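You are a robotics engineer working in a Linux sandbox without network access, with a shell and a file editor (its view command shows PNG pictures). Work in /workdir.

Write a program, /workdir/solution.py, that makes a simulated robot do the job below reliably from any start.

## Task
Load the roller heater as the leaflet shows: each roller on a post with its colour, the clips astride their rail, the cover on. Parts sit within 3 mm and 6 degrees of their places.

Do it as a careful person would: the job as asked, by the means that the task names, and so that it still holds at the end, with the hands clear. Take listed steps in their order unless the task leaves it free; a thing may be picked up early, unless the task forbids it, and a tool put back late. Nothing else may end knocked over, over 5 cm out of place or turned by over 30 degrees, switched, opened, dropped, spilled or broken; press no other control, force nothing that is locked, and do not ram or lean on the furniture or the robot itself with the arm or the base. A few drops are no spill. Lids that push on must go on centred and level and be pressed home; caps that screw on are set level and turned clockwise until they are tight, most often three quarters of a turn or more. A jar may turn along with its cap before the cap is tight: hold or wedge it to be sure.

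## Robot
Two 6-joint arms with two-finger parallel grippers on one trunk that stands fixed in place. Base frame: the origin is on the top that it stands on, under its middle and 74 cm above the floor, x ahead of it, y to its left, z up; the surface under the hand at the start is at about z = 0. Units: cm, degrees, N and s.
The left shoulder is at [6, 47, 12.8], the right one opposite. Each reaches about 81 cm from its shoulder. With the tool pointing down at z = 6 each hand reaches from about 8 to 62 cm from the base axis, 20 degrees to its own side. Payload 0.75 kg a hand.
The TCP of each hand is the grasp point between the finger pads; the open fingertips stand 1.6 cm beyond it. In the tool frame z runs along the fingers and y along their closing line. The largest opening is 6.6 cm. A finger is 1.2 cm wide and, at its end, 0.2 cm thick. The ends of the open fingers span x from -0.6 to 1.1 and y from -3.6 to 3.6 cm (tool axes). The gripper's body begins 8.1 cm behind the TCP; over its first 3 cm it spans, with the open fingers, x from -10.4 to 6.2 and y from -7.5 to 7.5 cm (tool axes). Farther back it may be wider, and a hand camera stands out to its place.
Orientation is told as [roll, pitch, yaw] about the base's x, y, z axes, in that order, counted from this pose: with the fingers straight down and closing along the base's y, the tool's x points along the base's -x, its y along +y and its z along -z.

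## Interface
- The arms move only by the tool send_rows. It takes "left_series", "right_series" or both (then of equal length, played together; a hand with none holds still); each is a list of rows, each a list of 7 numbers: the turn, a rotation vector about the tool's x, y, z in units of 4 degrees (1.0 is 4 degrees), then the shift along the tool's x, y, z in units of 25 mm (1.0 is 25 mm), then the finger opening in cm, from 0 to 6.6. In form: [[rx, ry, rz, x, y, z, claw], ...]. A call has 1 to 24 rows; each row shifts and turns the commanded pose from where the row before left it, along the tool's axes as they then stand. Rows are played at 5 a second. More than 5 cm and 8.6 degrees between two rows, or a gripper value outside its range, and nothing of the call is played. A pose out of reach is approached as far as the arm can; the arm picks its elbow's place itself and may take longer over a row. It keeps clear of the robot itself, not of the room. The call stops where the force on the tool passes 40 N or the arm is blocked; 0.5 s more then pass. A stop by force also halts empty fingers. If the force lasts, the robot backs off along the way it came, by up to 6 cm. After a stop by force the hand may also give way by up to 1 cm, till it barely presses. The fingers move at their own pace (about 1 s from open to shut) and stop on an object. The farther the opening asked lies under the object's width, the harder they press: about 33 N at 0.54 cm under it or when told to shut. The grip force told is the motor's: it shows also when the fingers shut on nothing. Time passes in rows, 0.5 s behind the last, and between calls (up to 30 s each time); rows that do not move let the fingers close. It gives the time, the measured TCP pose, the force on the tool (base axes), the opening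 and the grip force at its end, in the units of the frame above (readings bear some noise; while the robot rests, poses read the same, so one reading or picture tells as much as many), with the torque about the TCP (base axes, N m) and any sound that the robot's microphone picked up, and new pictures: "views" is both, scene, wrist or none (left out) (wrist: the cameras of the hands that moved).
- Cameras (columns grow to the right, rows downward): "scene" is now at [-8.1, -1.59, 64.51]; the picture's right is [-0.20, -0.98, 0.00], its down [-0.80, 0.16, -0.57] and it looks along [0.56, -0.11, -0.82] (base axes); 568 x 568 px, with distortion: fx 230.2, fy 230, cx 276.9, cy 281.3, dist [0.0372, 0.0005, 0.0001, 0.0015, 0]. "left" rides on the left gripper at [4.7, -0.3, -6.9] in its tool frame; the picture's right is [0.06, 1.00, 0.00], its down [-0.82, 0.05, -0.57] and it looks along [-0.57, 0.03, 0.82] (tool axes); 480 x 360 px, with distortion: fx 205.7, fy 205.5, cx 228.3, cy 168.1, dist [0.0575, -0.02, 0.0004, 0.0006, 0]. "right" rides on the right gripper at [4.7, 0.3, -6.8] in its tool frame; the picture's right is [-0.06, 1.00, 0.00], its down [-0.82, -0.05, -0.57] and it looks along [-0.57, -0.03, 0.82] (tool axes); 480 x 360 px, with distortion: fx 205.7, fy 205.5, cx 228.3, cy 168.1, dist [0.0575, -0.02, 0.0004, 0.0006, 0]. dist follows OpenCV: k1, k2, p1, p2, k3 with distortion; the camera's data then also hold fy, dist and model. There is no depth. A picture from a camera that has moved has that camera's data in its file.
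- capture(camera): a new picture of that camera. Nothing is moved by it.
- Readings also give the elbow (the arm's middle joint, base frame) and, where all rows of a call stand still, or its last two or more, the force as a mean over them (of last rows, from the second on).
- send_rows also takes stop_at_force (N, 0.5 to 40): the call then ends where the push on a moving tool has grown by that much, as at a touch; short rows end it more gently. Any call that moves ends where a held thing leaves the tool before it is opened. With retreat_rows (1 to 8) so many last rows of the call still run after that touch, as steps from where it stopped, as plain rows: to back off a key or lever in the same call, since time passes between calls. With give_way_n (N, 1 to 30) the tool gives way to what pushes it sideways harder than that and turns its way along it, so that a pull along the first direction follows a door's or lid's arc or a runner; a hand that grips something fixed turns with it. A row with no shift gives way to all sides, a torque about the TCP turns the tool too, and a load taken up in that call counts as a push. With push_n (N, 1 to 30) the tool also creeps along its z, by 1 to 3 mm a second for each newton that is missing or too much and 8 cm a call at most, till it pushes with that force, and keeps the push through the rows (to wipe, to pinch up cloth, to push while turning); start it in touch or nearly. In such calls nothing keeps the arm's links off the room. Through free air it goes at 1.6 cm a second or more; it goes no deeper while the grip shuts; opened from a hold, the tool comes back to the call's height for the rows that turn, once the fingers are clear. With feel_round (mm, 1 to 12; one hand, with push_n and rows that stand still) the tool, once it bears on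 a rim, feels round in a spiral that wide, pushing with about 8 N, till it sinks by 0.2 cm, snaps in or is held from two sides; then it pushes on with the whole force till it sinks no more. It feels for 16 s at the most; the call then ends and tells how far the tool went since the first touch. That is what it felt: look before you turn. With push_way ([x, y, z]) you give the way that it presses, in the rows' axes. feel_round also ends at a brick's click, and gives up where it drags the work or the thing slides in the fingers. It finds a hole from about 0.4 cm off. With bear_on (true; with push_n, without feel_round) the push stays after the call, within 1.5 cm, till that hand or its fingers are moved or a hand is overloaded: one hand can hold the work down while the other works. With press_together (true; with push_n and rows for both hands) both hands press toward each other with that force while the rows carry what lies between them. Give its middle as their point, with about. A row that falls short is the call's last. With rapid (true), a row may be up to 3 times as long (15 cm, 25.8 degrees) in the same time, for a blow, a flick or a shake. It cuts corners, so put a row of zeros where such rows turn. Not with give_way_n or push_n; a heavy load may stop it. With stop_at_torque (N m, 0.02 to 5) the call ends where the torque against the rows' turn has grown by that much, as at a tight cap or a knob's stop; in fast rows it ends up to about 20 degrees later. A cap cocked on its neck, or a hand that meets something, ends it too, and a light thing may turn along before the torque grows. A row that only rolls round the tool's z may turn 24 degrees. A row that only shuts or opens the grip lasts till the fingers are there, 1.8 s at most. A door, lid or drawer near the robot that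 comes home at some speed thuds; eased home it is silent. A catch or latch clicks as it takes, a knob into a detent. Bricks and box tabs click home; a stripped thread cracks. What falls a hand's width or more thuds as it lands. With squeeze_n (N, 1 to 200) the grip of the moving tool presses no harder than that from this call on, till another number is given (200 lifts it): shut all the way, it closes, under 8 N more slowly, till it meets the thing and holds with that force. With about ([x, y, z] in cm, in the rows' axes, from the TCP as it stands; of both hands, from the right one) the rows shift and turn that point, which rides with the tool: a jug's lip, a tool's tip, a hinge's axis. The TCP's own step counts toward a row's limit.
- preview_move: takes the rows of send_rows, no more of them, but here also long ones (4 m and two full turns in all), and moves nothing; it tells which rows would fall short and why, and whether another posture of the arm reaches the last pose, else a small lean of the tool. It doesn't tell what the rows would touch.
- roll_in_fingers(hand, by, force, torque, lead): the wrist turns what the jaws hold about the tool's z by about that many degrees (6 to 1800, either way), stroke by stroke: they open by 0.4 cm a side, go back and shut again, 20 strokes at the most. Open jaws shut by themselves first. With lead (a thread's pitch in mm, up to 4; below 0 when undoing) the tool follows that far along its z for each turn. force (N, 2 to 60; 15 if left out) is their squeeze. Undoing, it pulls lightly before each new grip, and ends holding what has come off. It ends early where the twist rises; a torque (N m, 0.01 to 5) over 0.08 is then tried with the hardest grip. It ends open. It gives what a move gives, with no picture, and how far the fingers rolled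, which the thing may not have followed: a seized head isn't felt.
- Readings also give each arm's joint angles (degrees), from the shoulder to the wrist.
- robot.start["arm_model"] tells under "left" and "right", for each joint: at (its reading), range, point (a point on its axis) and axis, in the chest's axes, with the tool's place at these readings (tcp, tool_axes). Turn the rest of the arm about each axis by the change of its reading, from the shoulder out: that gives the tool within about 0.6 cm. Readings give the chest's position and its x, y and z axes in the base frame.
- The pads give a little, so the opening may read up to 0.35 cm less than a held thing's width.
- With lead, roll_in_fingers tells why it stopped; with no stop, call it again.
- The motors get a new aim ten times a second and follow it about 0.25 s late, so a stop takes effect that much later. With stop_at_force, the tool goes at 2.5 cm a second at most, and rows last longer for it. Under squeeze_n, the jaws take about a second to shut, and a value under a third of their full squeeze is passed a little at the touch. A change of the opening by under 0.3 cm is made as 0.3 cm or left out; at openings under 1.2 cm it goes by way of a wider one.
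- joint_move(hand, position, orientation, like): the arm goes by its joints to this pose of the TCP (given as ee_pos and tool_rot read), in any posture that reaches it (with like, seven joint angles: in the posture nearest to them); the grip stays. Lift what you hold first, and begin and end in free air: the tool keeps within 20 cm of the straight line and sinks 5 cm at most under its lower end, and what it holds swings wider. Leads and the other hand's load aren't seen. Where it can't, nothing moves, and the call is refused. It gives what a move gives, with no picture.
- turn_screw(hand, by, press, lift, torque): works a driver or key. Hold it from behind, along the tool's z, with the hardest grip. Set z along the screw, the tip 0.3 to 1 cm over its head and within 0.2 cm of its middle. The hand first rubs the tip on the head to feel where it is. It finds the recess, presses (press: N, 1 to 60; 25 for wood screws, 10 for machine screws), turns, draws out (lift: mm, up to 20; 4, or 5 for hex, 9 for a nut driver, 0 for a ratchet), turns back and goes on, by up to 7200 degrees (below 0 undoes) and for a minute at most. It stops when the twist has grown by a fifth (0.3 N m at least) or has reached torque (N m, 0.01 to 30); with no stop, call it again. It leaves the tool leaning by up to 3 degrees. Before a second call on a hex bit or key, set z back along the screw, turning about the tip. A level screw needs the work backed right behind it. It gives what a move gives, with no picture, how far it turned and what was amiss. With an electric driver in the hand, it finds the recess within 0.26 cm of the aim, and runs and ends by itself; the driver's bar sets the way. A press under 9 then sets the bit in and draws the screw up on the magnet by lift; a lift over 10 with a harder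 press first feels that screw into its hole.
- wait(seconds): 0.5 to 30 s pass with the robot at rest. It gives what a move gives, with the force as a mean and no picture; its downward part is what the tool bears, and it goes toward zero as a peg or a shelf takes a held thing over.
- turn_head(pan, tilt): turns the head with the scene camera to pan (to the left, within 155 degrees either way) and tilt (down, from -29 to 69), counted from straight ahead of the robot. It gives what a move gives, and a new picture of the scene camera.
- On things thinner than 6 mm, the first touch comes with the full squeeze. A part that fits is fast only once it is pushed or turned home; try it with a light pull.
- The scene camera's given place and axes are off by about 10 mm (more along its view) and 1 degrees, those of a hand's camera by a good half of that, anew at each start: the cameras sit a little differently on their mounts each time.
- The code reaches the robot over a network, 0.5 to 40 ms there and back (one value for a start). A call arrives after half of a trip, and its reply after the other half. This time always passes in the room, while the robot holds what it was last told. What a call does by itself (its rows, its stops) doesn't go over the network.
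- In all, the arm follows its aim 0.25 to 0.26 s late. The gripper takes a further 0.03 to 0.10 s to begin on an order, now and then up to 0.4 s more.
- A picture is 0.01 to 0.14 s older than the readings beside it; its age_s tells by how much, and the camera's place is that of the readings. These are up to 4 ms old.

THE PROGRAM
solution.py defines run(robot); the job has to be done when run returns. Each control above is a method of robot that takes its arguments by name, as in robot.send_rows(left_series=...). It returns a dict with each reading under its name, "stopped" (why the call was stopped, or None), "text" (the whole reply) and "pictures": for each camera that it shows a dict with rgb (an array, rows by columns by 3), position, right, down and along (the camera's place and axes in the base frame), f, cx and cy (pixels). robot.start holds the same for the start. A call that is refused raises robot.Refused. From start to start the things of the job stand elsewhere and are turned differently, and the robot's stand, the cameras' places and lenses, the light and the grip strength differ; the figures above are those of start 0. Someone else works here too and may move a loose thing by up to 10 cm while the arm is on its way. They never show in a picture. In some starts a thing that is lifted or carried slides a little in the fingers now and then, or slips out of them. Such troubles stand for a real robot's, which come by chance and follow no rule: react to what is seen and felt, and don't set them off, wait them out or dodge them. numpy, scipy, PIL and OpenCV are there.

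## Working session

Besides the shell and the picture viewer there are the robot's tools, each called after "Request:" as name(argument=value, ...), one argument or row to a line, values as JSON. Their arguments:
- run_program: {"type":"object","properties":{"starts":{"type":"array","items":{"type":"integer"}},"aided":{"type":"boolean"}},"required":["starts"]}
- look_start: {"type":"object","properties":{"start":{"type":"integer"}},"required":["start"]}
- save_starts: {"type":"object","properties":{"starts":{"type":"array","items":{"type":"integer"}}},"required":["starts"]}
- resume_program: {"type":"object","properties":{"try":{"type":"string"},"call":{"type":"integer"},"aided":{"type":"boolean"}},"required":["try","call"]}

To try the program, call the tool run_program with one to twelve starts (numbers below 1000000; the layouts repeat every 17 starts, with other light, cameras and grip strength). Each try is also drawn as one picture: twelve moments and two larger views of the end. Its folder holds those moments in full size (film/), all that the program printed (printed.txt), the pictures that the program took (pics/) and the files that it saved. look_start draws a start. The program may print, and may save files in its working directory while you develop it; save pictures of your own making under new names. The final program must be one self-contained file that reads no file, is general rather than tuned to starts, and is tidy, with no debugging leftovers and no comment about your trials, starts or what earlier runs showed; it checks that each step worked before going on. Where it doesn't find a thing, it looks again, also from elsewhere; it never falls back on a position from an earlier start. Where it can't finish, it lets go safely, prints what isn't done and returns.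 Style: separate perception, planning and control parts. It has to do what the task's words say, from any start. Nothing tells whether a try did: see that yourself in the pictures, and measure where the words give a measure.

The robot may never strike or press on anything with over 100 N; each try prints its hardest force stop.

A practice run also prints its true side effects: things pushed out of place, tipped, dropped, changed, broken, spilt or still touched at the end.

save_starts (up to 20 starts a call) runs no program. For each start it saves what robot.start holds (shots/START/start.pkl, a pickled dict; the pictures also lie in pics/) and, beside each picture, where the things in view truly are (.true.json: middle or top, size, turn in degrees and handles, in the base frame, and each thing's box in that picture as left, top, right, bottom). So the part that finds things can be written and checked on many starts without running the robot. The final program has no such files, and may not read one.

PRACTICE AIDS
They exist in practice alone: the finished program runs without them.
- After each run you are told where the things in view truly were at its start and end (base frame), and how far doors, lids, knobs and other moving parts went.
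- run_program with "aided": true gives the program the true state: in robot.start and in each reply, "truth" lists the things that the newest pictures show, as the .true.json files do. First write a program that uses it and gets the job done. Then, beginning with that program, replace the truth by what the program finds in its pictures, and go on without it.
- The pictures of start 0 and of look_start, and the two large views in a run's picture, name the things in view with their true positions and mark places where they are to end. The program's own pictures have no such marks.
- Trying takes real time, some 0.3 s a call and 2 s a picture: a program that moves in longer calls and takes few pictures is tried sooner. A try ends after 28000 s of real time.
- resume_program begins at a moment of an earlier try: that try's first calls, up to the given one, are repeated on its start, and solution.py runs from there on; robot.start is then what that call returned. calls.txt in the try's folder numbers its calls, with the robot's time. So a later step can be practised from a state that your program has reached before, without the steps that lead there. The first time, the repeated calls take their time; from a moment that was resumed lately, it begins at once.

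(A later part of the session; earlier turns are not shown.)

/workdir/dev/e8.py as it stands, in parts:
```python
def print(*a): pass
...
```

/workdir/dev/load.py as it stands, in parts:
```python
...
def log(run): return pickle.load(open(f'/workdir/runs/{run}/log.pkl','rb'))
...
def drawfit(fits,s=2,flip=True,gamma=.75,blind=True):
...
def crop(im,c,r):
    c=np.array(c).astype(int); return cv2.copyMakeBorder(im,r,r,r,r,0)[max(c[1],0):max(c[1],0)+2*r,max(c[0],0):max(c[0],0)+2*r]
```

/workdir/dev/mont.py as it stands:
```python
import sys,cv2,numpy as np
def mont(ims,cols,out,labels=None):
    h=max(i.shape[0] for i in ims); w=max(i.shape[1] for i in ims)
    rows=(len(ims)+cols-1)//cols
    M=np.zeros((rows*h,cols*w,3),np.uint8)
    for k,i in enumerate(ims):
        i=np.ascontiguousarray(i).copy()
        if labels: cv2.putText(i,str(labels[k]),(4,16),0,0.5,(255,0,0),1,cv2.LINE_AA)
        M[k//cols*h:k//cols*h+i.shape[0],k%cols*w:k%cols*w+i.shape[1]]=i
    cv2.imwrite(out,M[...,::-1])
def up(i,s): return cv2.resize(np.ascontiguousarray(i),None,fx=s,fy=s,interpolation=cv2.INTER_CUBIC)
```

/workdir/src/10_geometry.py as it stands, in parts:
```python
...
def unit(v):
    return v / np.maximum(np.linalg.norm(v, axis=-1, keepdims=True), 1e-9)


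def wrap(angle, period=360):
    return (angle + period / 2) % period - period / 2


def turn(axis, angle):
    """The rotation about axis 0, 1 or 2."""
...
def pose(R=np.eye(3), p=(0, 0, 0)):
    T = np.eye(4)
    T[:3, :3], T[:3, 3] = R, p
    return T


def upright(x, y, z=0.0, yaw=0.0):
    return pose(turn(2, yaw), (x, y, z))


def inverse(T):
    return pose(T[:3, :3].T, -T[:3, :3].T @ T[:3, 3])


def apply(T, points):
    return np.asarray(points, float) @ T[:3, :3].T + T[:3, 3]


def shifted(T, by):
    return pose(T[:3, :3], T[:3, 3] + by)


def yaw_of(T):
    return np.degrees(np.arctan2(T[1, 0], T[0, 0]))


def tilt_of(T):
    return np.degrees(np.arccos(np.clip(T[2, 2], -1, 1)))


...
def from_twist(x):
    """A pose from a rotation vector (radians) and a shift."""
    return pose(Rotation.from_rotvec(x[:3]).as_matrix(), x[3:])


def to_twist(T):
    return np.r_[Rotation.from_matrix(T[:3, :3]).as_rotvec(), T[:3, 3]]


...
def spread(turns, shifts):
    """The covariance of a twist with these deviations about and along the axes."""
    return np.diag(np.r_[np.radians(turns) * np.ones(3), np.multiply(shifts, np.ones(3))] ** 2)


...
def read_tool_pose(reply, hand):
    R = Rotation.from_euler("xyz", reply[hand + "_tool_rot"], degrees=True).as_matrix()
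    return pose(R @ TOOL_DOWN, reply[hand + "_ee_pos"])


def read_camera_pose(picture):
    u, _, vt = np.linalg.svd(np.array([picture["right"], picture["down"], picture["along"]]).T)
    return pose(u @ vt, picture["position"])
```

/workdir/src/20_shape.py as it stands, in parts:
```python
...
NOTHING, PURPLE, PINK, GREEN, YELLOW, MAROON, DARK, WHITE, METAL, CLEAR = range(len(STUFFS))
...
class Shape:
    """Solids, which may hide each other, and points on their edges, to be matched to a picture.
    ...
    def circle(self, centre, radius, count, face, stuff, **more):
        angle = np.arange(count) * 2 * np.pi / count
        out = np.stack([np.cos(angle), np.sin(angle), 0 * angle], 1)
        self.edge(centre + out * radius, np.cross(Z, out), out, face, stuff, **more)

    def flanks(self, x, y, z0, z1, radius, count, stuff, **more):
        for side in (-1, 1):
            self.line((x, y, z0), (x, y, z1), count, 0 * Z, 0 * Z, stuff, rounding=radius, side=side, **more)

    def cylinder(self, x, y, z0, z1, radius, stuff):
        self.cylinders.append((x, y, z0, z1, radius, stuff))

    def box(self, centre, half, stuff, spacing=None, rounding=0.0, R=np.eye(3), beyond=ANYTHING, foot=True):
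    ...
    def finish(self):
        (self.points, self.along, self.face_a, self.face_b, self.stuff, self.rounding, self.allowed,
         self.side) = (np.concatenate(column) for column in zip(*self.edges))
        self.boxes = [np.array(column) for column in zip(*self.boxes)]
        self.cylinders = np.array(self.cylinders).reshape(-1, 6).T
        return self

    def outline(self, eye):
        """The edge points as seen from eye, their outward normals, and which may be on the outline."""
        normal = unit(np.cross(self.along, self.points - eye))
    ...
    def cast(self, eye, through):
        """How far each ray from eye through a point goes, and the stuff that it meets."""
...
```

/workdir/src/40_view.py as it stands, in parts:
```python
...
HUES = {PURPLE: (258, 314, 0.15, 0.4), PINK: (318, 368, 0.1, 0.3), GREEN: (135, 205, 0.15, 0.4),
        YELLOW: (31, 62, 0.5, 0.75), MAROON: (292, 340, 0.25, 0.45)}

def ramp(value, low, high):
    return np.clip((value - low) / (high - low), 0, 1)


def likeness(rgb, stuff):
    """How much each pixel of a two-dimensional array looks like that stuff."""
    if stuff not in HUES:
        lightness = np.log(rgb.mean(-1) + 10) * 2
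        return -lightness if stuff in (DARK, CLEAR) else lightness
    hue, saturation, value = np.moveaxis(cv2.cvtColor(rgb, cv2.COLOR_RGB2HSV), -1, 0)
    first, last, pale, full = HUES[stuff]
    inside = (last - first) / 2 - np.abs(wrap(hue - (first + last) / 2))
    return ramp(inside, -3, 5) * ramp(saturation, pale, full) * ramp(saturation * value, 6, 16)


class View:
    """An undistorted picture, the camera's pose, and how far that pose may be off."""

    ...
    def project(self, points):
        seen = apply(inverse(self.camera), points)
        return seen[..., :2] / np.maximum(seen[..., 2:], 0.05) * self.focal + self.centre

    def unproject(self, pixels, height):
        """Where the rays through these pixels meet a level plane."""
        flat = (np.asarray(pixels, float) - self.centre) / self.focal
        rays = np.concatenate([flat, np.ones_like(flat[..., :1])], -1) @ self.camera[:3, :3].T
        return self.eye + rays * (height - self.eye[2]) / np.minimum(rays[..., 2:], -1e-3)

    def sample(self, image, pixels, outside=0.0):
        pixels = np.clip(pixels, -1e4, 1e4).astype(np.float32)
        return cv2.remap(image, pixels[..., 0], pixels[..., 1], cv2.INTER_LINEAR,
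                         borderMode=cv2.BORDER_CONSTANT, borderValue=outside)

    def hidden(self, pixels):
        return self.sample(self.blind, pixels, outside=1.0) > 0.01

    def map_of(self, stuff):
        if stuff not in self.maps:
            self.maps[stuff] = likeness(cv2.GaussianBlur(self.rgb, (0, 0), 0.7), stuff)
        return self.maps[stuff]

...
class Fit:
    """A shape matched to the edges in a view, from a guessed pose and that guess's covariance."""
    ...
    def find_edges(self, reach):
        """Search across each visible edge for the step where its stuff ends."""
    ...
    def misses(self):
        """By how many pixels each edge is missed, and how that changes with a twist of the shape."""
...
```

View /workdir/tmp/a.png

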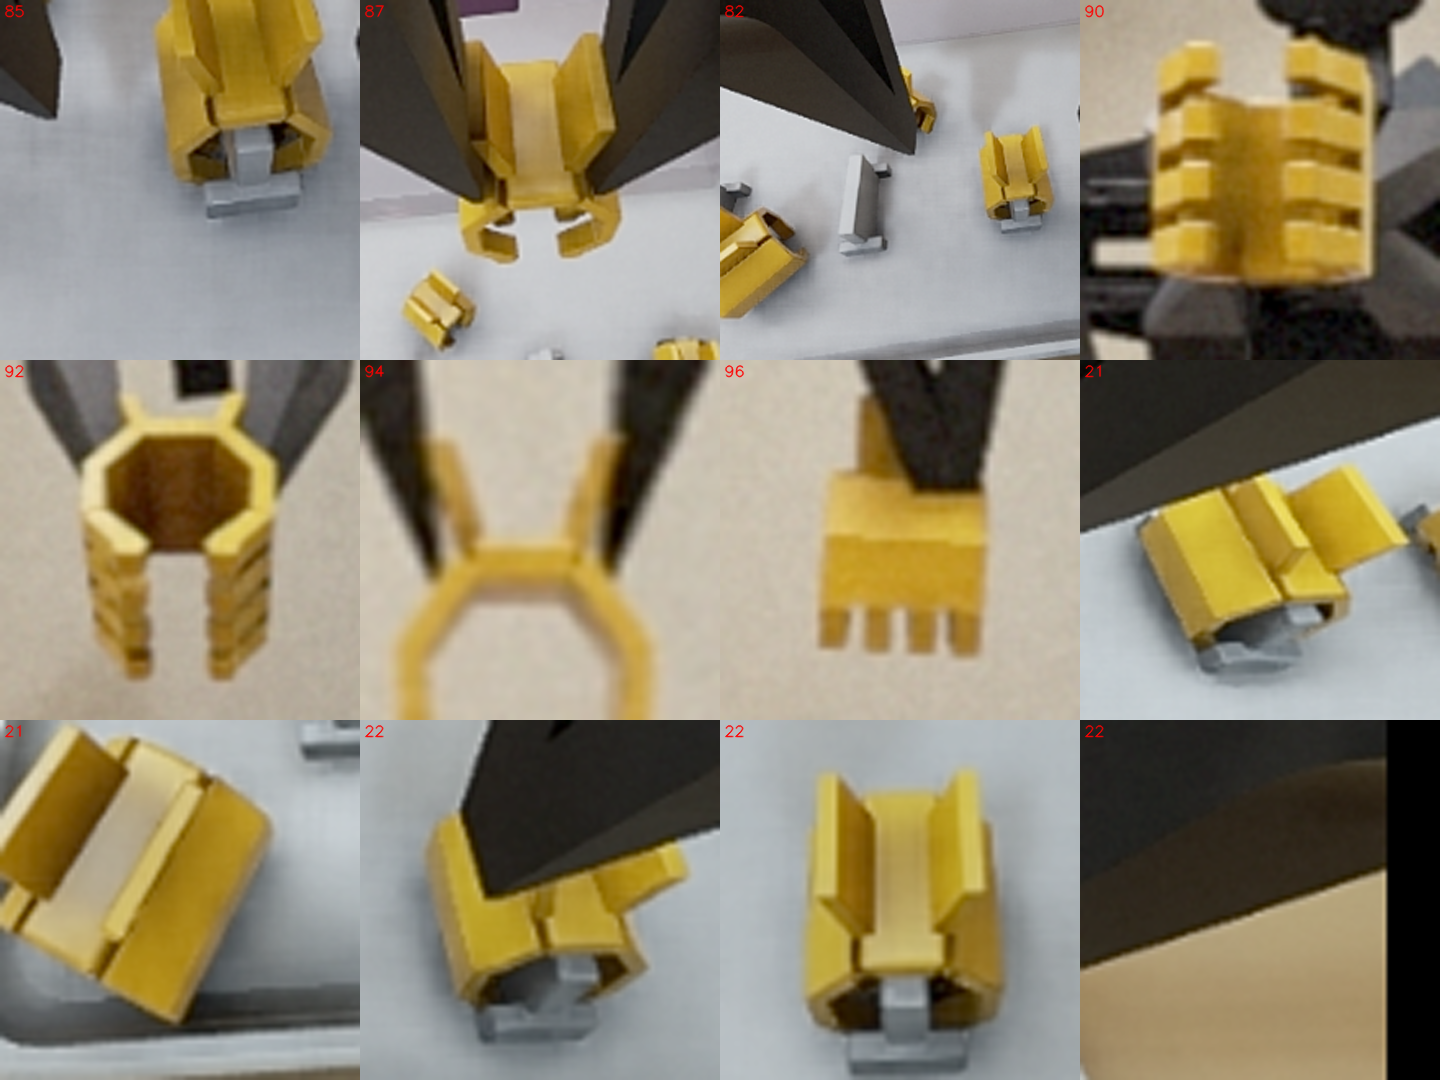

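```bash
cd /workdir && cat > src/45_search.py <<'E'
def grid(radius, step):
    """Level shifts within a disc."""
    ticks = np.arange(-(radius // step), radius // step + 1) * step
    x, y = np.meshgrid(ticks, ticks)
    inside = np.hypot(x, y) <= radius + 1e-6
    return np.c_[x[inside], y[inside], 0 * x[inside]]


def match(view, shape, T, shifts, stuffs):
    """How well the shape's patches of these stuffs agree with the view, at each shift from T."""
    eye = apply(inverse(T), view.eye)
    toward = unit(shape.middle - eye)
    across = unit(np.cross(toward, [0.6, 0.8, 0.01]))
    through = shape.middle + grid(shape.radius, shape.radius / 12)[:, :2] @ [across, np.cross(toward, across)]
    depth, seen = shape.cast(eye, through)
    points = np.where((seen != NOTHING)[:, None], eye + unit(through - eye) * depth[:, None], through)
    gaps = np.linalg.norm(through[:, None] - through[seen != NOTHING], axis=2).min(1)
    near = gaps < shape.radius / 4
    points, seen = points[near], seen[near]
    pixels = view.project(apply(T, points) + shifts[:, None])
    open_to_view = ~view.hidden(pixels)
    weight = open_to_view / np.maximum(open_to_view.sum(1, keepdims=True), 1)
    score = 0
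    for stuff in stuffs:
        value, wanted = view.sample(view.map_of(stuff), pixels), (seen == stuff).astype(float)
        mean, share = (weight * value).sum(1), weight @ wanted
        variances = ((weight * value ** 2).sum(1) - mean ** 2 + 0.005) * (share - share ** 2 + 0.002)
        score = score + ((weight * value) @ wanted - mean * share) / np.sqrt(variances)
    return score / len(stuffs) * np.sqrt(ramp(open_to_view.mean(1), 0.0, 0.6))


def search(view, shape, starts, radius, step, stuffs, count=1):
    """The best few (score, pose), shifting each of the starting poses over a disc."""
    shifts, best = grid(radius, step), []
    for T in starts:
        score = match(view, shape, T, shifts, stuffs)
        best.append((score.max(), shifted(T, shifts[score.argmax()])))
    return sorted(best, key=lambda entry: -entry[0])[:count]


def turned(T, angles):
    """The pose turned about the vertical through its origin, by each of the angles."""
    return [pose(turn(2, angle) @ T[:3, :3], T[:3, 3]) for angle in angles]


E
python - <<'E'
import re
s=open('/workdir/src/20_shape.py').read()
s=s.replace('''        self.cylinders = np.array(self.cylinders).reshape(-1, 6).T
        return self
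''','''        self.cylinders = np.array(self.cylinders).reshape(-1, 6).T
        self.middle = (self.points.min(0) + self.points.max(0)) / 2
        self.radius = 1.15 * np.linalg.norm(self.points - self.middle, axis=1).max()
        return self
''')
open('/workdir/src/20_shape.py','w').write(s)
E
cat >> dev/load.py <<'E'
def bundle(build,G,obs,fixed=(),reaches=(6,5,4,3,3,2.5,2.5,2.5),damp=30.):
    """obs: list of [view,pose,doubt,extra]; build(G,extra)->shape"""
    names=[k for k in G if k not in fixed]; T0=[o[1] for o in obs]; G0=dict(G)
    for R in reaches:
        A=np.eye(len(names))*damp;b=damp*np.array([G[k]-G0[k] for k in names]); keep=[];rs=[]; cache={}
        for o,t0 in zip(obs,T0):
            v,T,D,ex=o
            if ex not in cache: cache[ex]=[build(G,ex)]+[build({**G,k:G[k]+1e-5},ex) for k in names]
            f=Fit.__new__(Fit); f.view=v; f.shape=cache[ex][0]; f.pose=T; f.others=(); f.find_edges(R); r,J=f.misses(); Jg=[]
            for s in cache[ex][1:]: f.shape=s; Jg.append((f.misses()[0]-r)/1e-5)
            Jg=np.array(Jg).T; W=1/(1+(r/(R/4))**2)/.5**2; P=np.linalg.inv(D)
            Hi=np.linalg.inv(J.T@(J*W[:,None])+P); gp=J.T@(W*r)+P@to_twist(inverse(t0)@T); Xm=J.T@(Jg*W[:,None])
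            A+=Jg.T@(Jg*W[:,None])-Xm.T@Hi@Xm; b+=Jg.T@(W*r)-Xm.T@Hi@gp; keep.append((Hi,Xm,gp)); rs.append(np.median(np.abs(r)))
        d=-np.linalg.solve(A,b)
        for k,e in zip(names,d): G[k]+=e
        for o,(Hi,Xm,gp) in zip(obs,keep): o[1]=o[1]@from_twist(-Hi@(gp+Xm@d))
    print('res',np.array(rs).round(2)); print({k:round(float(x),3) for k,x in G.items()}); print('sd',dict(zip(names,np.sqrt(np.diag(np.linalg.inv(A))).round(3).tolist())))
    return G
def darkblind(v,thr=60):
    m=(cv2.GaussianBlur(v.rgb.max(2),(0,0),1)<thr).astype(np.uint8); m=cv2.morphologyEx(m,cv2.MORPH_OPEN,np.ones((7,7)))
    n,l,st,_=cv2.connectedComponentsWithStats(m); m=np.isin(l,[k for k in range(1,n) if st[k,4]>6000])
    v.blind[cv2.dilate(m.astype(np.uint8),np.ones((7,7)))>0]=1; return v
def rawview(r,h,d=(3,.8)): p=r['pictures'][h]; return View(p,read_camera_pose(p),spread(*d))
def zoom(f,size=300,pad=.75):
    im=drawfit(f,4,flip=False); px=(f.view.project(apply(f.pose,f.shape.points))+.5)*4; c=(px.min(0)+px.max(0))/2; r=int(min(700,np.ptp(px,axis=0).max()*pad))
    return np.ascontiguousarray(cv2.resize(crop(im,np.clip(c,0,[im.shape[1]-1,im.shape[0]-1]),r),(size,size),interpolation=cv2.INTER_AREA)[::-1,::-1])
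E
cat > tmp/clip.py <<'E'
import sys; sys.path.insert(0,'dev')
from load import *
G=dict(x1=.48,z1=2.55,x2=1.12,z2=1.85,z3=.85,x4=.48,z4=.12,x5=.42,z5=2.6,x6=.8,z6=3.72,t=.13,tw=.11,L=1.2,Lw=.85,Lt=.2,yt=1.0,e=.05)
def clip(g,ex=None):
    g=type('g',(),g); s=Shape()
    def slab(a,b,t,y,l,n):
        a=np.array([a[0],y,a[1]]);b=np.array([b[0],y,b[1]]);u=unit(b-a)
        s.box((a+b)/2,(np.linalg.norm(b-a)/2+g.e,l,t),YELLOW,spacing=.237,R=np.c_[u,Y,np.cross(u,Y)])
    slab((-g.x1,g.z1),(g.x1,g.z1),g.t,0,g.L,0)
    for k in(-1,1):
        slab((k*g.x1,g.z1),(k*g.x2,g.z2),g.t,0,g.L,0); slab((k*g.x2,g.z2),(k*g.x2,g.z3),g.t,0,g.L,0)
        for y in(-1,-1/3,1/3,1): slab((k*g.x2,g.z3),(k*g.x4,g.z4),g.t,y*g.yt,g.Lt,0)
        slab((k*g.x5,g.z5),(k*g.x6,g.z6),g.tw,0,g.Lw,0)
    return s.finish()
if __name__=='__main__':
    S=clip(G); print(len(S.points)); obs=[];t0=time.time()
    for run,ids in(('005_start1',(79,82,85)),('004_start15',(21,22))):
        L=log(run)
        for i in ids:
            v=darkblind(rawview(L[i][2],'right')); m=((v.map_of(YELLOW)>.5)&(v.blind==0)).astype(np.uint8); n,l,st,ce=cv2.connectedComponentsWithStats(m)
            for k in range(1,n):
                if st[k,4]<300: continue
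                p=v.unproject(ce[k],2.7); T=upright(p[0],p[1],.6)
                sc,T=search(v,S,turned(T,range(0,180,10)),1.2,.2,[YELLOW])[0]
                f=Fit(v,S,T,spread([1,1,8],.5),(8,6,4,3)); print(run,i,st[k,4],'%.2f'%sc,f.support,f.expected,f.pose[:3,3],yaw_of(f.pose),tilt_of(f.pose))
                if f.share>.45 and f.support>25: obs.append([v,f.pose,spread(5,1),0])
    L=log('005_start1')
    r=L[87][2]; v=darkblind(rawview(r,'right')); tool=read_tool_pose(r,'right'); T=tool@pose(turn(2,90)@TOOL_DOWN,(0,0,4.2))
    sc,T=search(v,S,[shifted(T,[0,0,z]) for z in np.arange(-1,1.1,.25)],1.2,.1,[YELLOW])[0]; f=Fit(v,S,T,spread(3,.5),(8,6,4,3)); obs.append([v,f.pose,spread(5,1),0]); print(f.support,f.expected); Tc=f.pose
    for i in(92,94,96):
        r=L[i][2]; v=rawview(r,'left'); T=read_tool_pose(r,'right')@inverse(tool)@Tc; best=[]
        for z in np.arange(-3,3.1,.3): best+=search(v,S,[shifted(T,[0,0,z])],3,.2,[YELLOW])
        sc,T=max(best,key=lambda a:a[0]); f=Fit(v,S,T,spread(5,1),(6,5,4,3,3,3)); print(i,sc,f.support,f.expected); obs.append([v,f.pose,spread(5,1),0])
    print(time.time()-t0)
    G=bundle(clip,G,obs,fixed=('L','z4'),damp=300); S=clip(G); print(S.points.min(0),S.points.max(0))
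    F=[Fit(v,S,T,D,(2.5,)) for v,T,D,e in obs]; print([(f.support,f.expected) for f in F])
    mont([zoom(f,290) for f in F[-20:]],5,'tmp/a.png')
E
python tmp/clip.py
```

```text
768
005_start1 79 658 0.70 91 126 [ 20.458 -32.178  -0.261] 43.003312766942074 4.885715667800871
005_start1 79 786 0.86 88 127 [ 22.924 -48.591   0.293] 93.39506071995564 2.695650781925107
005_start1 79 552 0.81 108 153 [ 26.253 -37.406   0.285] 135.9723842199284 6.01090383674329
005_start1 82 2577 0.75 69 138 [ 20.172 -32.011   0.071] 40.528674540670195 3.6812065433393495
005_start1 82 1652 0.89 118 152 [ 22.183 -41.755   0.962] 92.61010385816365 2.3022008406175973
005_start1 82 2089 0.87 73 122 [ 22.538 -47.727   1.011] 94.26118999804304 4.860566642529172
005_start1 85 5211 0.81 60 107 [ 19.897 -31.915   0.338] 40.34824549314959 6.808182472330097
005_start1 85 2830 0.85 101 153 [ 22.114 -41.459   0.958] 93.85045658992232 2.107936828397434
005_start1 85 1911 0.68 48 82 [ 22.43  -47.301   1.292] 98.06907705171544 2.1014514441339056
004_start15 21 583 0.50 72 97 [ 20.039 -12.533   0.736] 88.85369490974416 2.7977400127102023
004_start15 21 914 0.62 139 167 [ 23.105 -20.242   0.712] 62.59235810334875 5.156630914662466
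004_start15 21 508 0.67 140 167 [ 23.104 -20.244   0.712] 62.592930775622015 5.135938328836137
004_start15 21 1863 0.81 68 105 [ 26.22  -34.889   0.756] 89.9906456230782 3.989670296205315
004_start15 21 409 0.38 14 74 [ 25.898 -40.467   0.343] 51.43808442701133 3.2830933778234135
004_start15 21 903 0.77 106 153 [ 30.677 -23.627   0.625] 76.58591486873537 2.822596488072537
004_start15 22 1303 0.81 88 138 [ 26.543 -35.134   0.734] 88.63210157885328 1.2048280695203808
004_start15 22 804 0.74 48 85 [ 27.2   -42.335  -1.845] 87.08833731651278 2.577295002201084
72 81
92 0.5891594168850091 101 157
94 0.6652242397333454 220 303
96 0.728948655265834 163 235
3.3504645824432373
res [0.37 0.39 0.32 0.41 0.32 0.29 0.36 0.29 0.41 0.11 0.14 0.14 0.19 0.39 0.3  0.32 0.21 0.49 0.39 0.26]
{'x1': 0.512, 'z1': 2.451, 'x2': 1.074, 'z2': 1.667, 'z3': 0.82, 'x4': 0.56, 'z4': 0.12, 'x5': 0.451, 'z5': 2.59, 'x6': 0.811, 'z6': 3.669, 't': 0.161, 'tw': 0.125, 'L': 1.2, 'Lw': 0.798, 'Lt': 0.21, 'yt': 0.996, 'e': 0.112}
sd {'x1': 0.007, 'z1': 0.013, 'x2': 0.004, 'z2': 0.012, 'z3': 0.009, 'x4': 0.005, 'x5': 0.023, 'z5': 0.055, 'x6': 0.004, 'z6': 0.017, 't': 0.003, 'tw': 0.004, 'Lw': 0.004, 'Lt': 0.004, 'yt': 0.005, 'e': 0.004}
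[-1.271 -1.207 -0.066] [1.271 1.207 3.815]
[(105, 146), (93, 136), (124, 162), (72, 124), (108, 135), (73, 113), (65, 106), (110, 138), (51, 83), (78, 106), (145, 173), (145, 173), (74, 110), (103, 148), (98, 143), (54, 91), (69, 76), (105, 161), (253, 306), (167, 223)]
```

View /workdir/tmp/a.png

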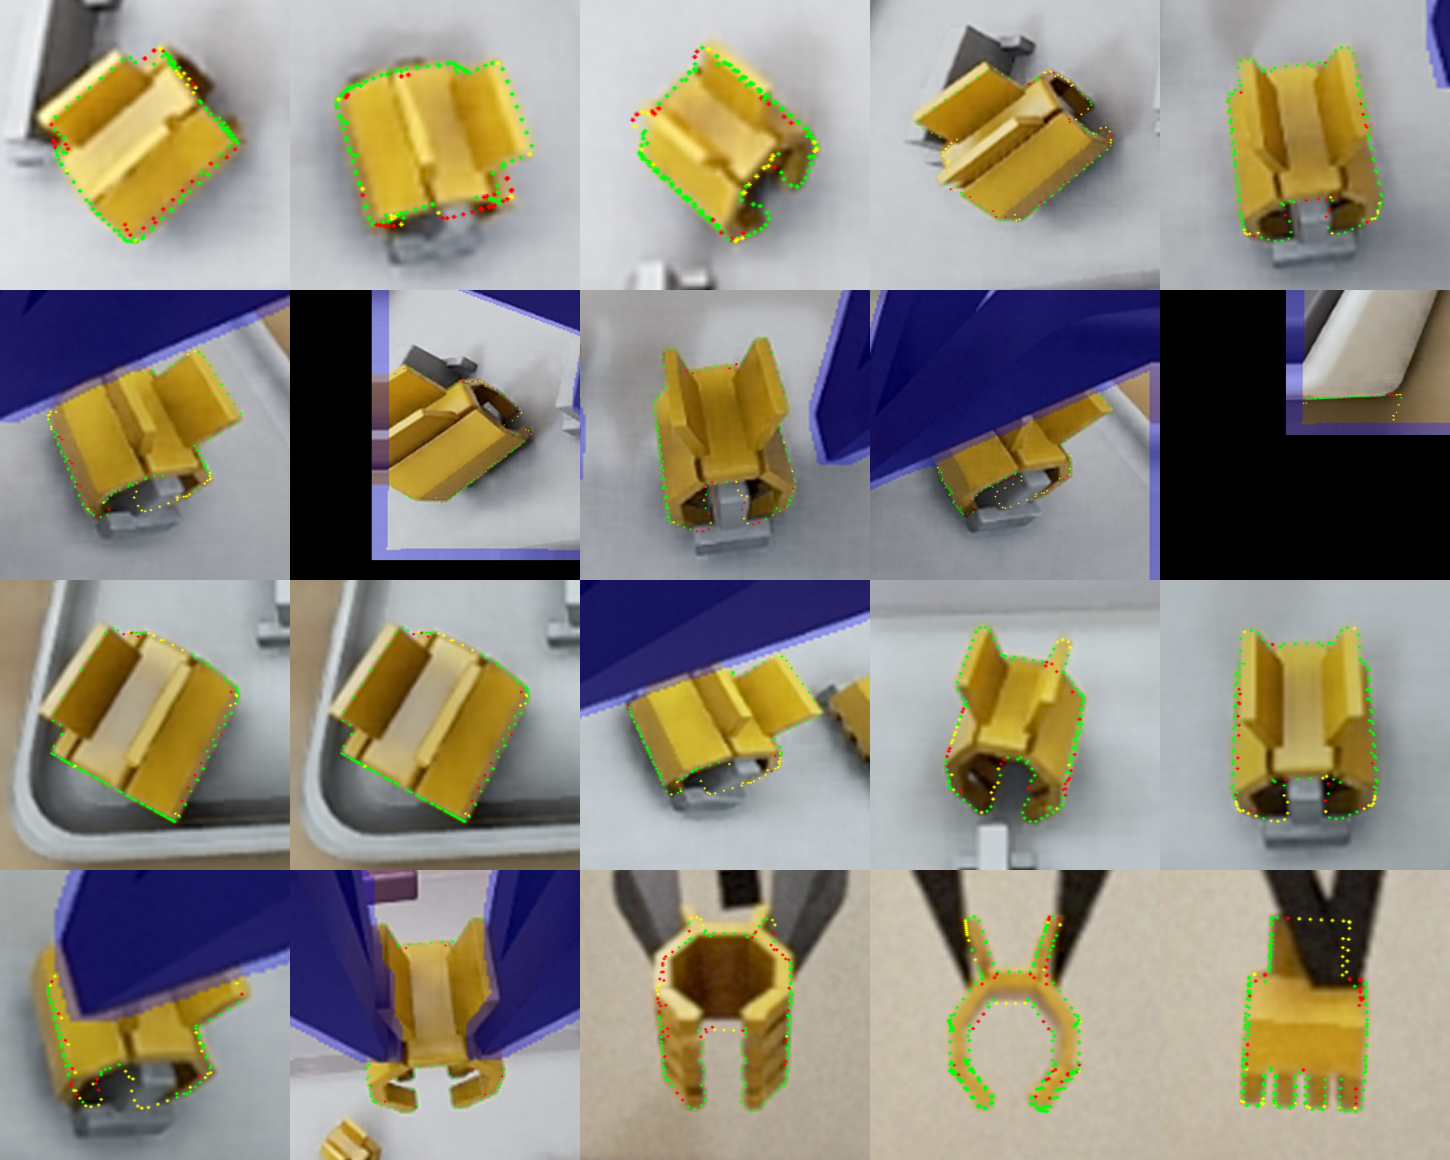

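```bash
cd /workdir && python - <<'E'
s=open('/workdir/src/40_view.py').read()
s=s.replace("YELLOW: (31, 62, 0.5, 0.75)","YELLOW: (28, 64, 0.42, 0.9)")
s=s.replace('''    inside = (last - first) / 2 - np.abs(wrap(hue - (first + last) / 2))
    return ramp(inside, -3, 5) * ramp(saturation, pale, full) * ramp(saturation * value, 6, 16)
''','''    inside = (last - first) / 2 - np.abs(wrap(hue - (first + last) / 2))
    colourful = ramp(saturation * value, 6, 16) * ramp(saturation, 0.08, 0.2)
    if stuff == YELLOW:  # wood is as yellow only where it is paler
        saturation = saturation + 0.016 * (hue - 32)
    return ramp(inside, -3, 5) * ramp(saturation, pale, full) * colourful
''')
open('/workdir/src/40_view.py','w').write(s)
E
sed -i 's/(v.map_of(YELLOW)>.5)/(v.map_of(YELLOW)>.7)/; s/if f.share>.45 and f.support>25/if sc>.6 and f.share>.45 and f.support>25/' tmp/clip.py && python tmp/clip.py | tail -5
cat > tmp/roll.py <<'E'
import sys; sys.path.insert(0,'dev')
from load import *
RAD={PURPLE:1.85,PINK:1.45,GREEN:1.15}
G=dict(cap=.5,rim=.25,H=6.2,**{f'{k}{c}':v*RAD[c]+o for c in RAD for k,v,o in(('dot',.48,0),('side',1,-.05),('r',1,0),('up',1,-.05),('lo',1,-.05))})
def roller(g,c):
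    s=Shape(); r=g[f'r{c}']; rs=g[f'side{c}']; d=g[f'dot{c}']; H=g['H']
    s.cylinder(0,0,0,g['rim'],rs,WHITE); s.cylinder(0,0,g['rim'],H-g['cap'],rs,c); s.cylinder(0,0,H-g['cap'],H,r,WHITE); s.cylinder(0,0,H,H+.01,d,c)
    s.circle(H*Z,d,32,0*Z,c); s.circle((H-g['cap'])*Z,r,40,0*Z,WHITE,beyond=[c]); s.circle(H*Z,r,40,Z,WHITE,beyond=[NOTHING])
    s.flanks(0,0,.5,5.2,rs,16,c); s.circle(g['rim']*Z,rs,40,-Z,c)
    return s.finish()
if __name__=='__main__':
    L=log('005_start1'); obs=[]
    for i in(3,6,9,13,14,15,27,31,34,37,38,39,52,56,59,63,64,65):
        r=L[i][2]; v=darkblind(rawview(r,'left'),45)
        for t in r['truth']:
            if not t['name'].endswith(' roller'): continue
            c={'l':PURPLE,'m':PINK,'s':GREEN}[t['name'][0]]; T=upright(*t['centre'][:2],t['foot_top_z'][0])
            if np.linalg.norm(apply(T,6*Z)-v.eye)>16: continue
            S=roller(G,c); best=[]
            for z in np.arange(-1.5,1.6,.5): best+=search(v,S,[shifted(T,[0,0,z])],2,.2,[c])
            sc,T=max(best,key=lambda a:a[0]); f=Fit(v,S,T,spread([2,2,.01],.5),(8,6,4,3))
            if sc>.6 and f.support>40: obs.append([v,f.pose,spread([5,5,.01],1),c])
    print(len(obs))
    G=bundle(roller,G,obs,fixed=['H']+[k for k in G if k[:2] in('up','lo')],damp=300)
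    F=[Fit(v,roller(G,c),T,D,(2.5,)) for v,T,D,c in obs]; print([(f.support,f.expected) for f in F])
    mont([zoom(f,290,.6) for f in F[::max(1,len(F)//15)][:15]],5,'tmp/b.png')
E
python tmp/roll.py
```

```text
res [0.34 0.23 0.31 0.34 0.33 0.26 0.39 0.33 0.27 0.15 0.15 0.55 0.29 0.32 0.31 0.21 0.25 0.39 0.21]
{'x1': 0.493, 'z1': 2.489, 'x2': 1.066, 'z2': 1.659, 'z3': 0.831, 'x4': 0.57, 'z4': 0.12, 'x5': 0.45, 'z5': 2.591, 'x6': 0.802, 'z6': 3.703, 't': 0.163, 'tw': 0.128, 'L': 1.2, 'Lw': 0.79, 'Lt': 0.216, 'yt': 0.993, 'e': 0.123}
sd {'x1': 0.007, 'z1': 0.012, 'x2': 0.003, 'z2': 0.011, 'z3': 0.008, 'x4': 0.005, 'x5': 0.022, 'z5': 0.055, 'x6': 0.004, 'z6': 0.016, 't': 0.003, 'tw': 0.004, 'Lw': 0.004, 'Lt': 0.004, 'yt': 0.004, 'e': 0.004}
[-1.27  -1.209 -0.074] [1.27  1.209 3.859]
[(103, 128), (101, 127), (118, 147), (88, 133), (116, 138), (85, 111), (84, 118), (112, 135), (57, 74), (149, 168), (149, 168), (92, 153), (120, 145), (113, 140), (65, 91), (67, 74), (138, 158), (259, 306), (177, 220)]
31
res [0.23 0.15 0.14 0.2  0.14 0.12 0.22 0.21 0.13 0.15 0.26 0.15 0.17 0.13 0.2  0.1  0.1  0.18 0.09 0.16 0.08 0.15 0.08 0.14 0.15 0.11 0.17 0.14 0.2  0.14 0.12]
{'cap': 0.566, 'rim': 0.39, 'H': 6.2, 'dot1': 0.929, 'side1': 1.897, 'r1': 1.917, 'up1': 1.8, 'lo1': 1.8, 'dot2': 0.702, 'side2': 1.439, 'r2': 1.458, 'up2': 1.4, 'lo2': 1.4, 'dot3': 0.559, 'side3': 1.126, 'r3': 1.179, 'up3': 1.1, 'lo3': 1.1}
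sd {'cap': 0.008, 'rim': 0.044, 'dot1': 0.01, 'side1': 0.018, 'r1': 0.02, 'dot2': 0.008, 'side2': 0.013, 'r2': 0.017, 'dot3': 0.007, 'side3': 0.012, 'r3': 0.016}
[(70, 83), (78, 85), (92, 102), (65, 83), (81, 86), (98, 103), (63, 84), (46, 49), (47, 56), (59, 74), (46, 50), (53, 68), (66, 74), (62, 69), (77, 86), (112, 112), (63, 72), (61, 88), (113, 113), (60, 94), (52, 52), (57, 82), (49, 49), (67, 82), (68, 77), (93, 94), (70, 105), (92, 98), (98, 106), (73, 86), (77, 88)]
```

View /workdir/tmp/b.png

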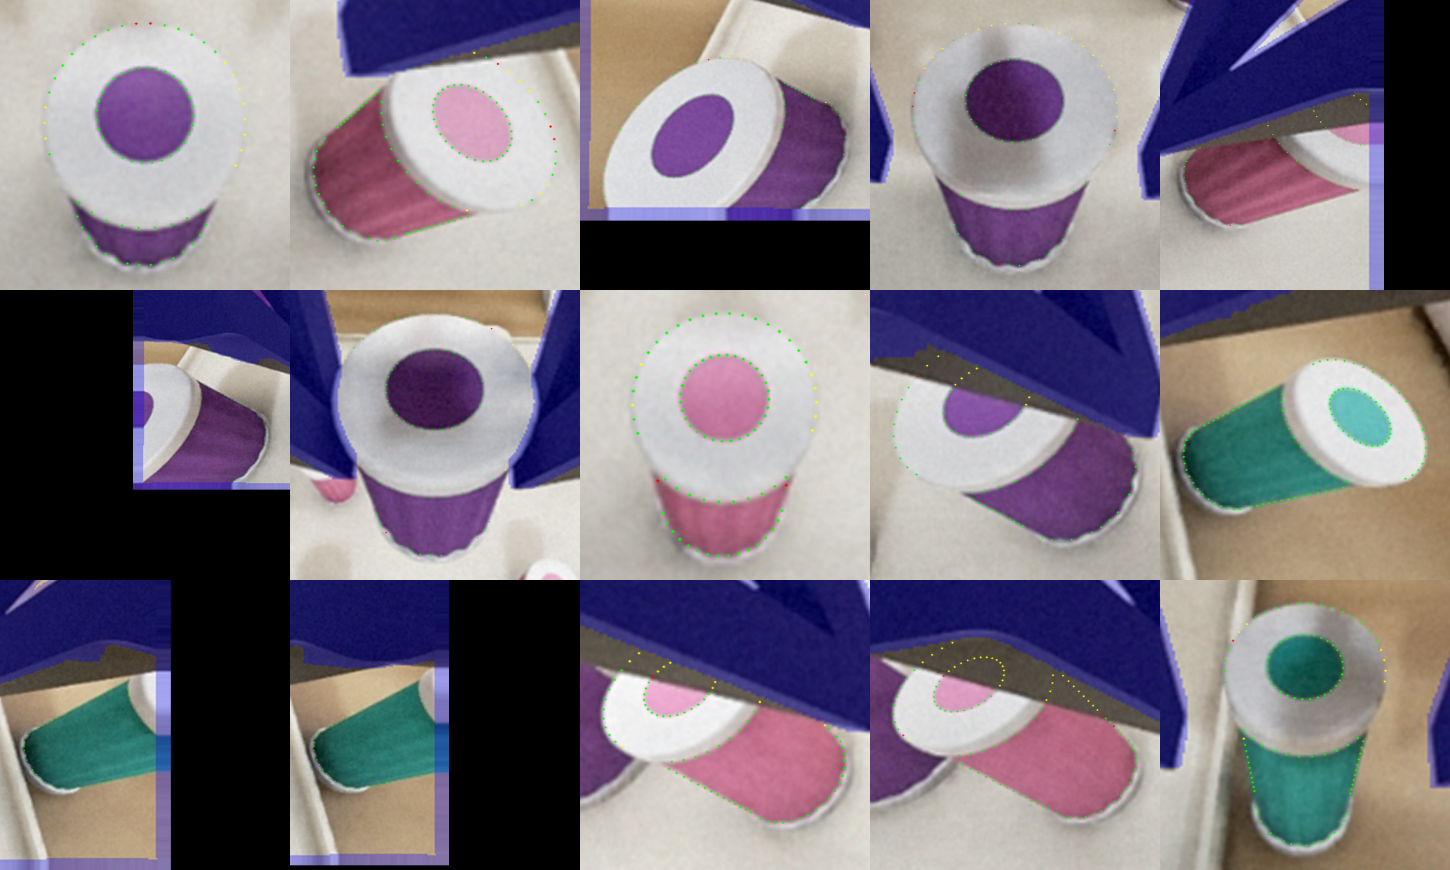

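```bash
cd /workdir && cat > tmp/v4.py <<'E'
import sys; sys.path.insert(0,'dev')
from load import *
L=log('004_start15'); print(pickle.load(open('tmp/ba.pkl','rb'))[0])
mont([drawfit(rawview(L[i][2],'right'),1.5,blind=False,gamma=1) for i in(24,25,26,27)],2,'tmp/a.png',[24,25,26,27])
E
python tmp/v4.py
```

```text
{'bz': np.float64(4.087189176836179), 'brho': np.float64(0.5119619739026466), 'dx': np.float64(12.899873829660635), 'dy': np.float64(6.905199027481202), 'dz': np.float64(4.79060852736919), 'drho': np.float64(0.26500659979229246), 'p0': np.float64(-10.202412471448794), 'pp': np.float64(5.0061142574724755), 'py': np.float64(3.510584526915842), 'pr': np.float64(1.9998552618287904), 'm0': np.float64(-10.622242366627331), 'mp': np.float64(3.8081457496010325), 'my': np.float64(-3.8036547383660864), 'mr': np.float64(1.61415034678033), 's0': np.float64(0.5038097618393099), 'sp': np.float64(3.1018113066305704), 'sy': np.float64(-3.8119999314084287), 'sr': np.float64(1.3009836013313933), 'Pr': np.float64(1.0074356975353895), 'Mr': np.float64(0.7408515162019506), 'Sr': np.float64(0.44963708657806445), 'prho': np.float64(0.6306972748918199), 'rx': np.float64(10.404967746320278), 'rt': np.float64(0.26708025605607794), 'rl': np.float64(6.1019641716425), 'rz': np.float64(6.951780073173576), 'vp': np.float64(3.0292385550051995), 'vx': np.float64(0.7852430825516068), 'vy': np.float64(0.1421658954941989), 'vz': np.float64(5.583018846544034), 'ry': np.float64(0.013343772810410444), 'pz': np.float64(9.599999954379932)}
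```

View /workdir/tmp/a.png

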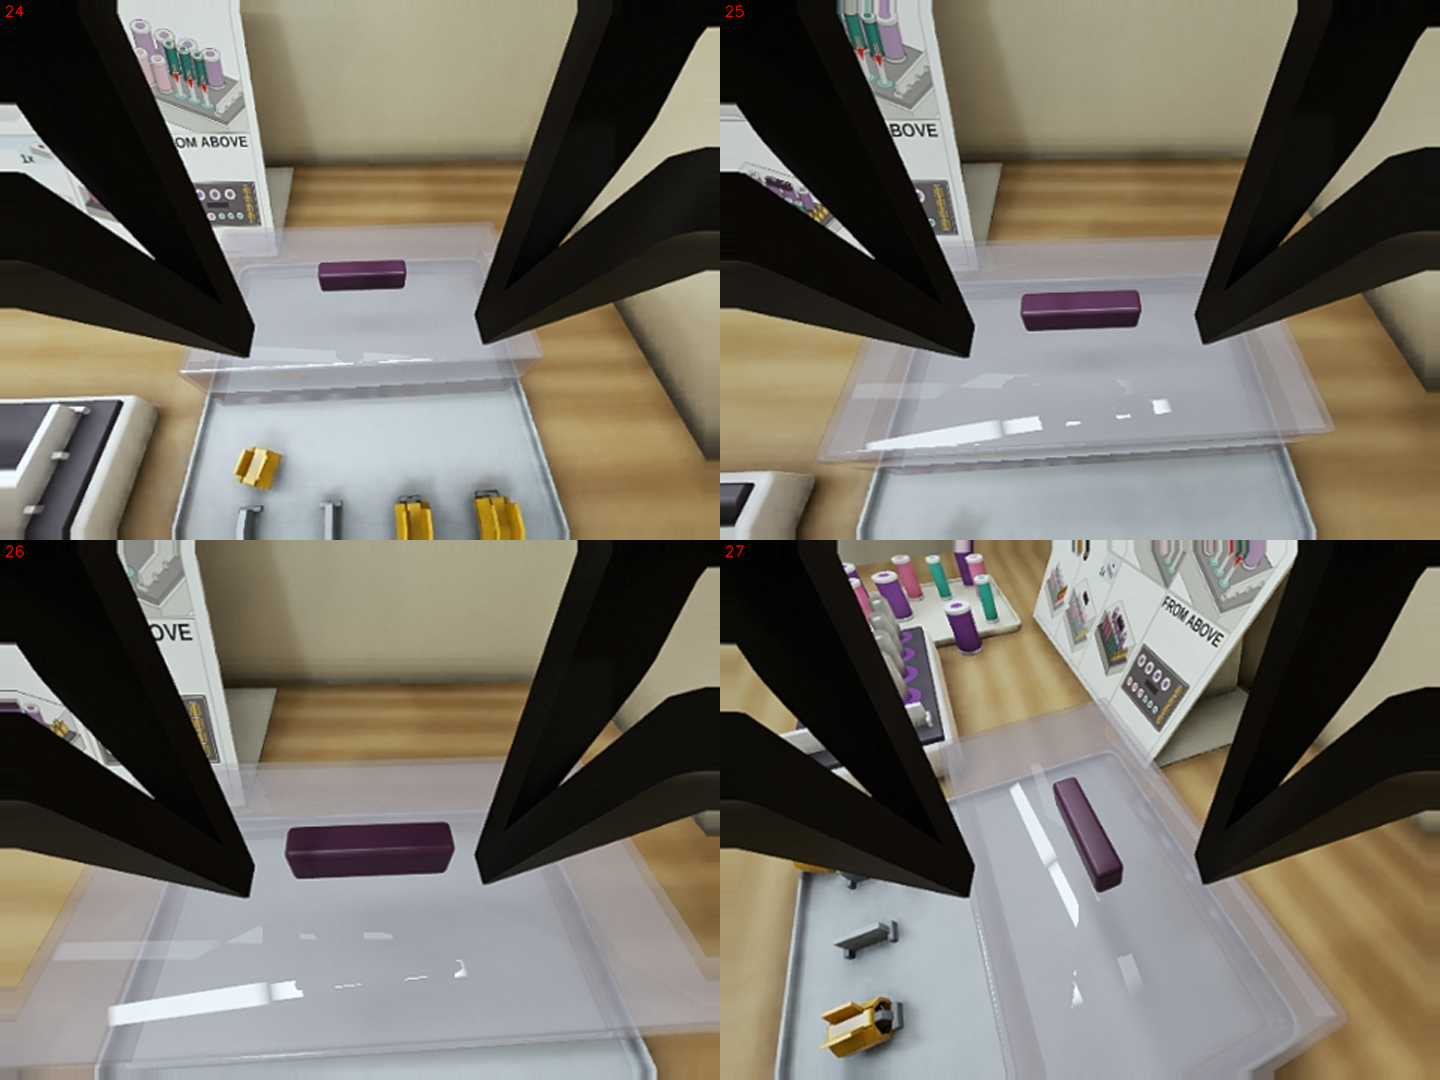

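```bash
cd /workdir && python - <<'E'
s=open('/workdir/src/40_view.py').read()
s=s.replace('''    if stuff not in HUES:
        lightness = np.log(rgb.mean(-1) + 10) * 2
        return -lightness if stuff in (DARK, CLEAR) else lightness
''','''    if stuff == CLEAR:
        return (rgb[..., 2] - rgb[..., 1]) / 25
    if stuff not in HUES:
        return np.log(rgb.mean(-1) + 10) * (-2 if stuff == DARK else 2)
''')
open('/workdir/src/40_view.py','w').write(s)
E
cat > tmp/cov.py <<'E'
import sys; sys.path.insert(0,'dev')
from load import *
G=dict(hx=3.,hy=.6,hz=8.6,rho=.2,cx=13.3,cy=7.3,crho=.1,top=10.2)
def cover(g,body):
    g=type('g',(),g); s=Shape()
    s.box((0,0,(g.hz+g.top)/2),(g.hx,g.hy,(g.top-g.hz)/2),MAROON,spacing=.213,rounding=g.rho)
    if body: s.box((0,0,g.hz/2),(g.cx,g.cy,g.hz/2),CLEAR,spacing=.713,rounding=g.crho)
    return s.finish()
L=log('004_start15'); obs=[]
for i in(24,25,26,27,28):
    r=L[i][2]; v=darkblind(rawview(r,'right'),35); t=[t for t in r['truth'] if 'cover' in t['name']][0]; T=upright(*t['centre'][:2],.6,t['yaw']); S=cover(G,0)
    sc,T=search(v,S,turned(T,range(-12,13,3)),3,.2,[MAROON])[0]; f=Fit(v,S,T,spread(2,.5),(8,6,4,3)); print(sc,f.support,f.expected)
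    obs.append([v,f.pose,spread(4,1),1])
G=bundle(cover,G,obs,fixed=['top','cx','crho'],damp=30,reaches=(12,12,10,8,8,6,5,4,3,3,3))
F=[Fit(v,cover(G,c),T,D,(2.5,)) for v,T,D,c in obs]; print([(f.support,f.expected) for f in F])
mont([drawfit(f,1.5,gamma=1) for f in F[1:]],2,'tmp/a.png')
E
python tmp/cov.py
```

```text
Traceback (most recent call last):
  File "/workdir/tmp/cov.py", line 11, in <module>
    r=L[i][2]; v=darkblind(rawview(r,'right'),35); t=[t for t in r['truth'] if 'cover' in t['name']][0]; T=upright(*t['centre'][:2],.6,t['yaw']); S=cover(G,0)
                                                                 ~^^^^^^^^^
KeyError: 'truth'
```

View /workdir/tmp/a.png

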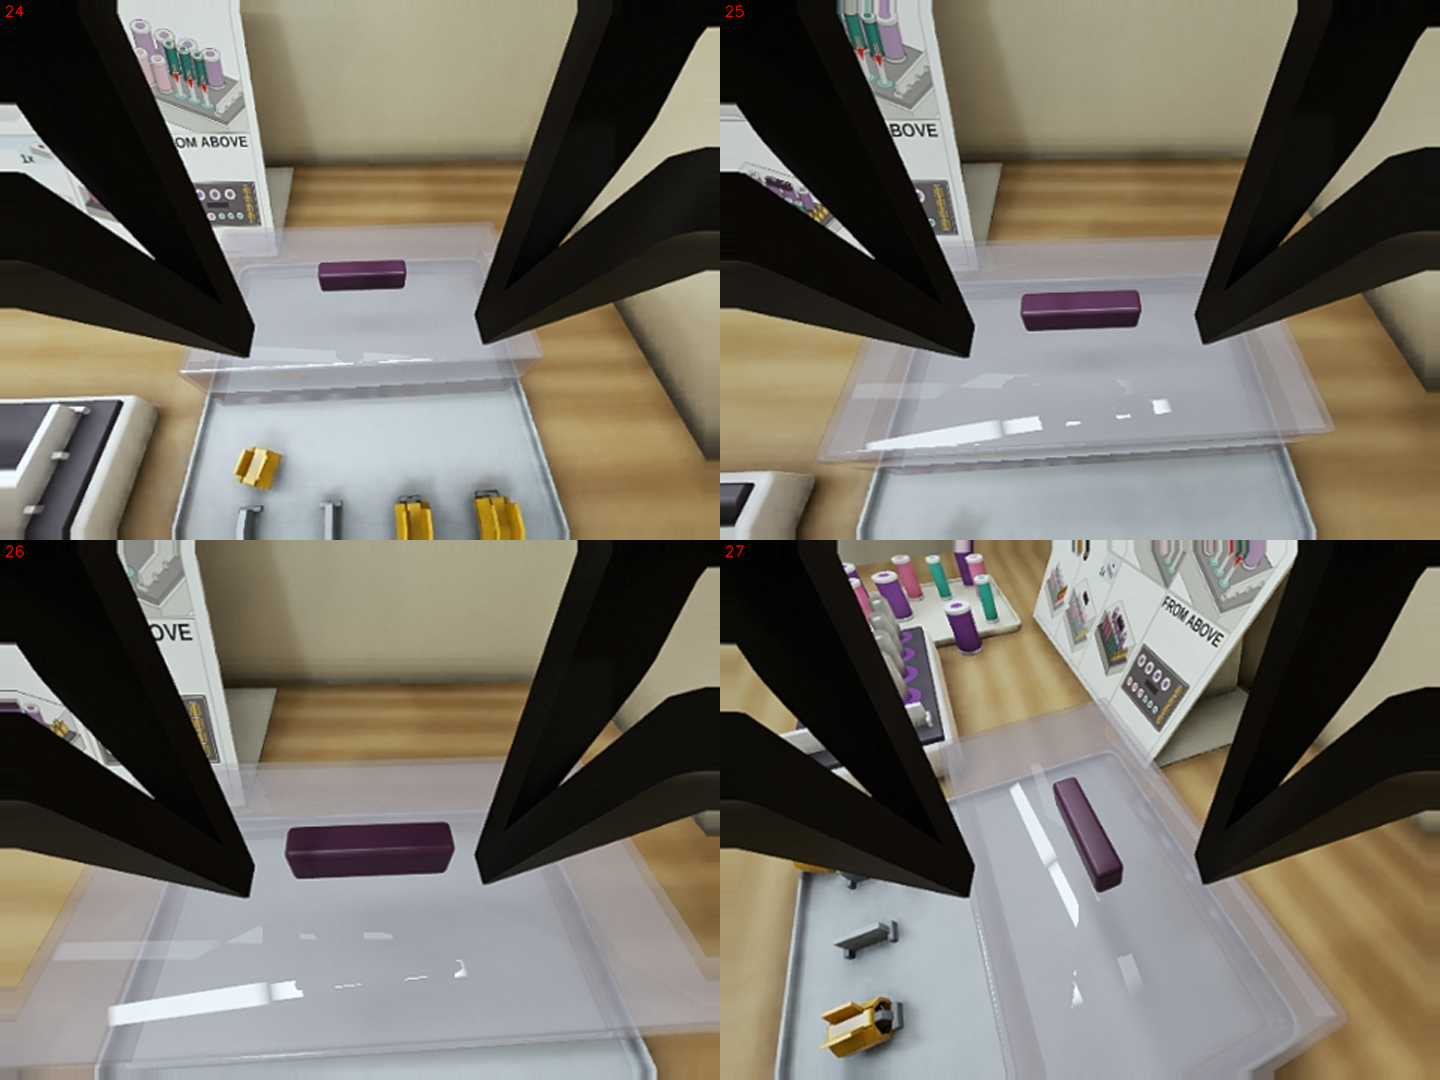

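```bash
cd /workdir && sed -i "s/for t in r\['truth'\] if 'cover'/for t in truth(15) if 'cover'/" tmp/cov.py && python tmp/cov.py
```

```text
0.7770746033117316 70 86
0.7532390680097784 50 86
0.7753593879113492 49 86
0.34224153442030775 58 86
0.38519908142489695 36 86
res [0.21 0.39 0.28 0.47 0.26]
{'hx': 3.465, 'hy': 0.734, 'hz': 8.1, 'rho': 0.077, 'cx': 13.3, 'cy': 7.137, 'crho': 0.1, 'top': 10.2}
sd {'hx': 0.012, 'hy': 0.007, 'hz': 0.027, 'rho': 0.043, 'cy': 0.008}
[(118, 211), (143, 212), (116, 233), (96, 184), (105, 170)]
```

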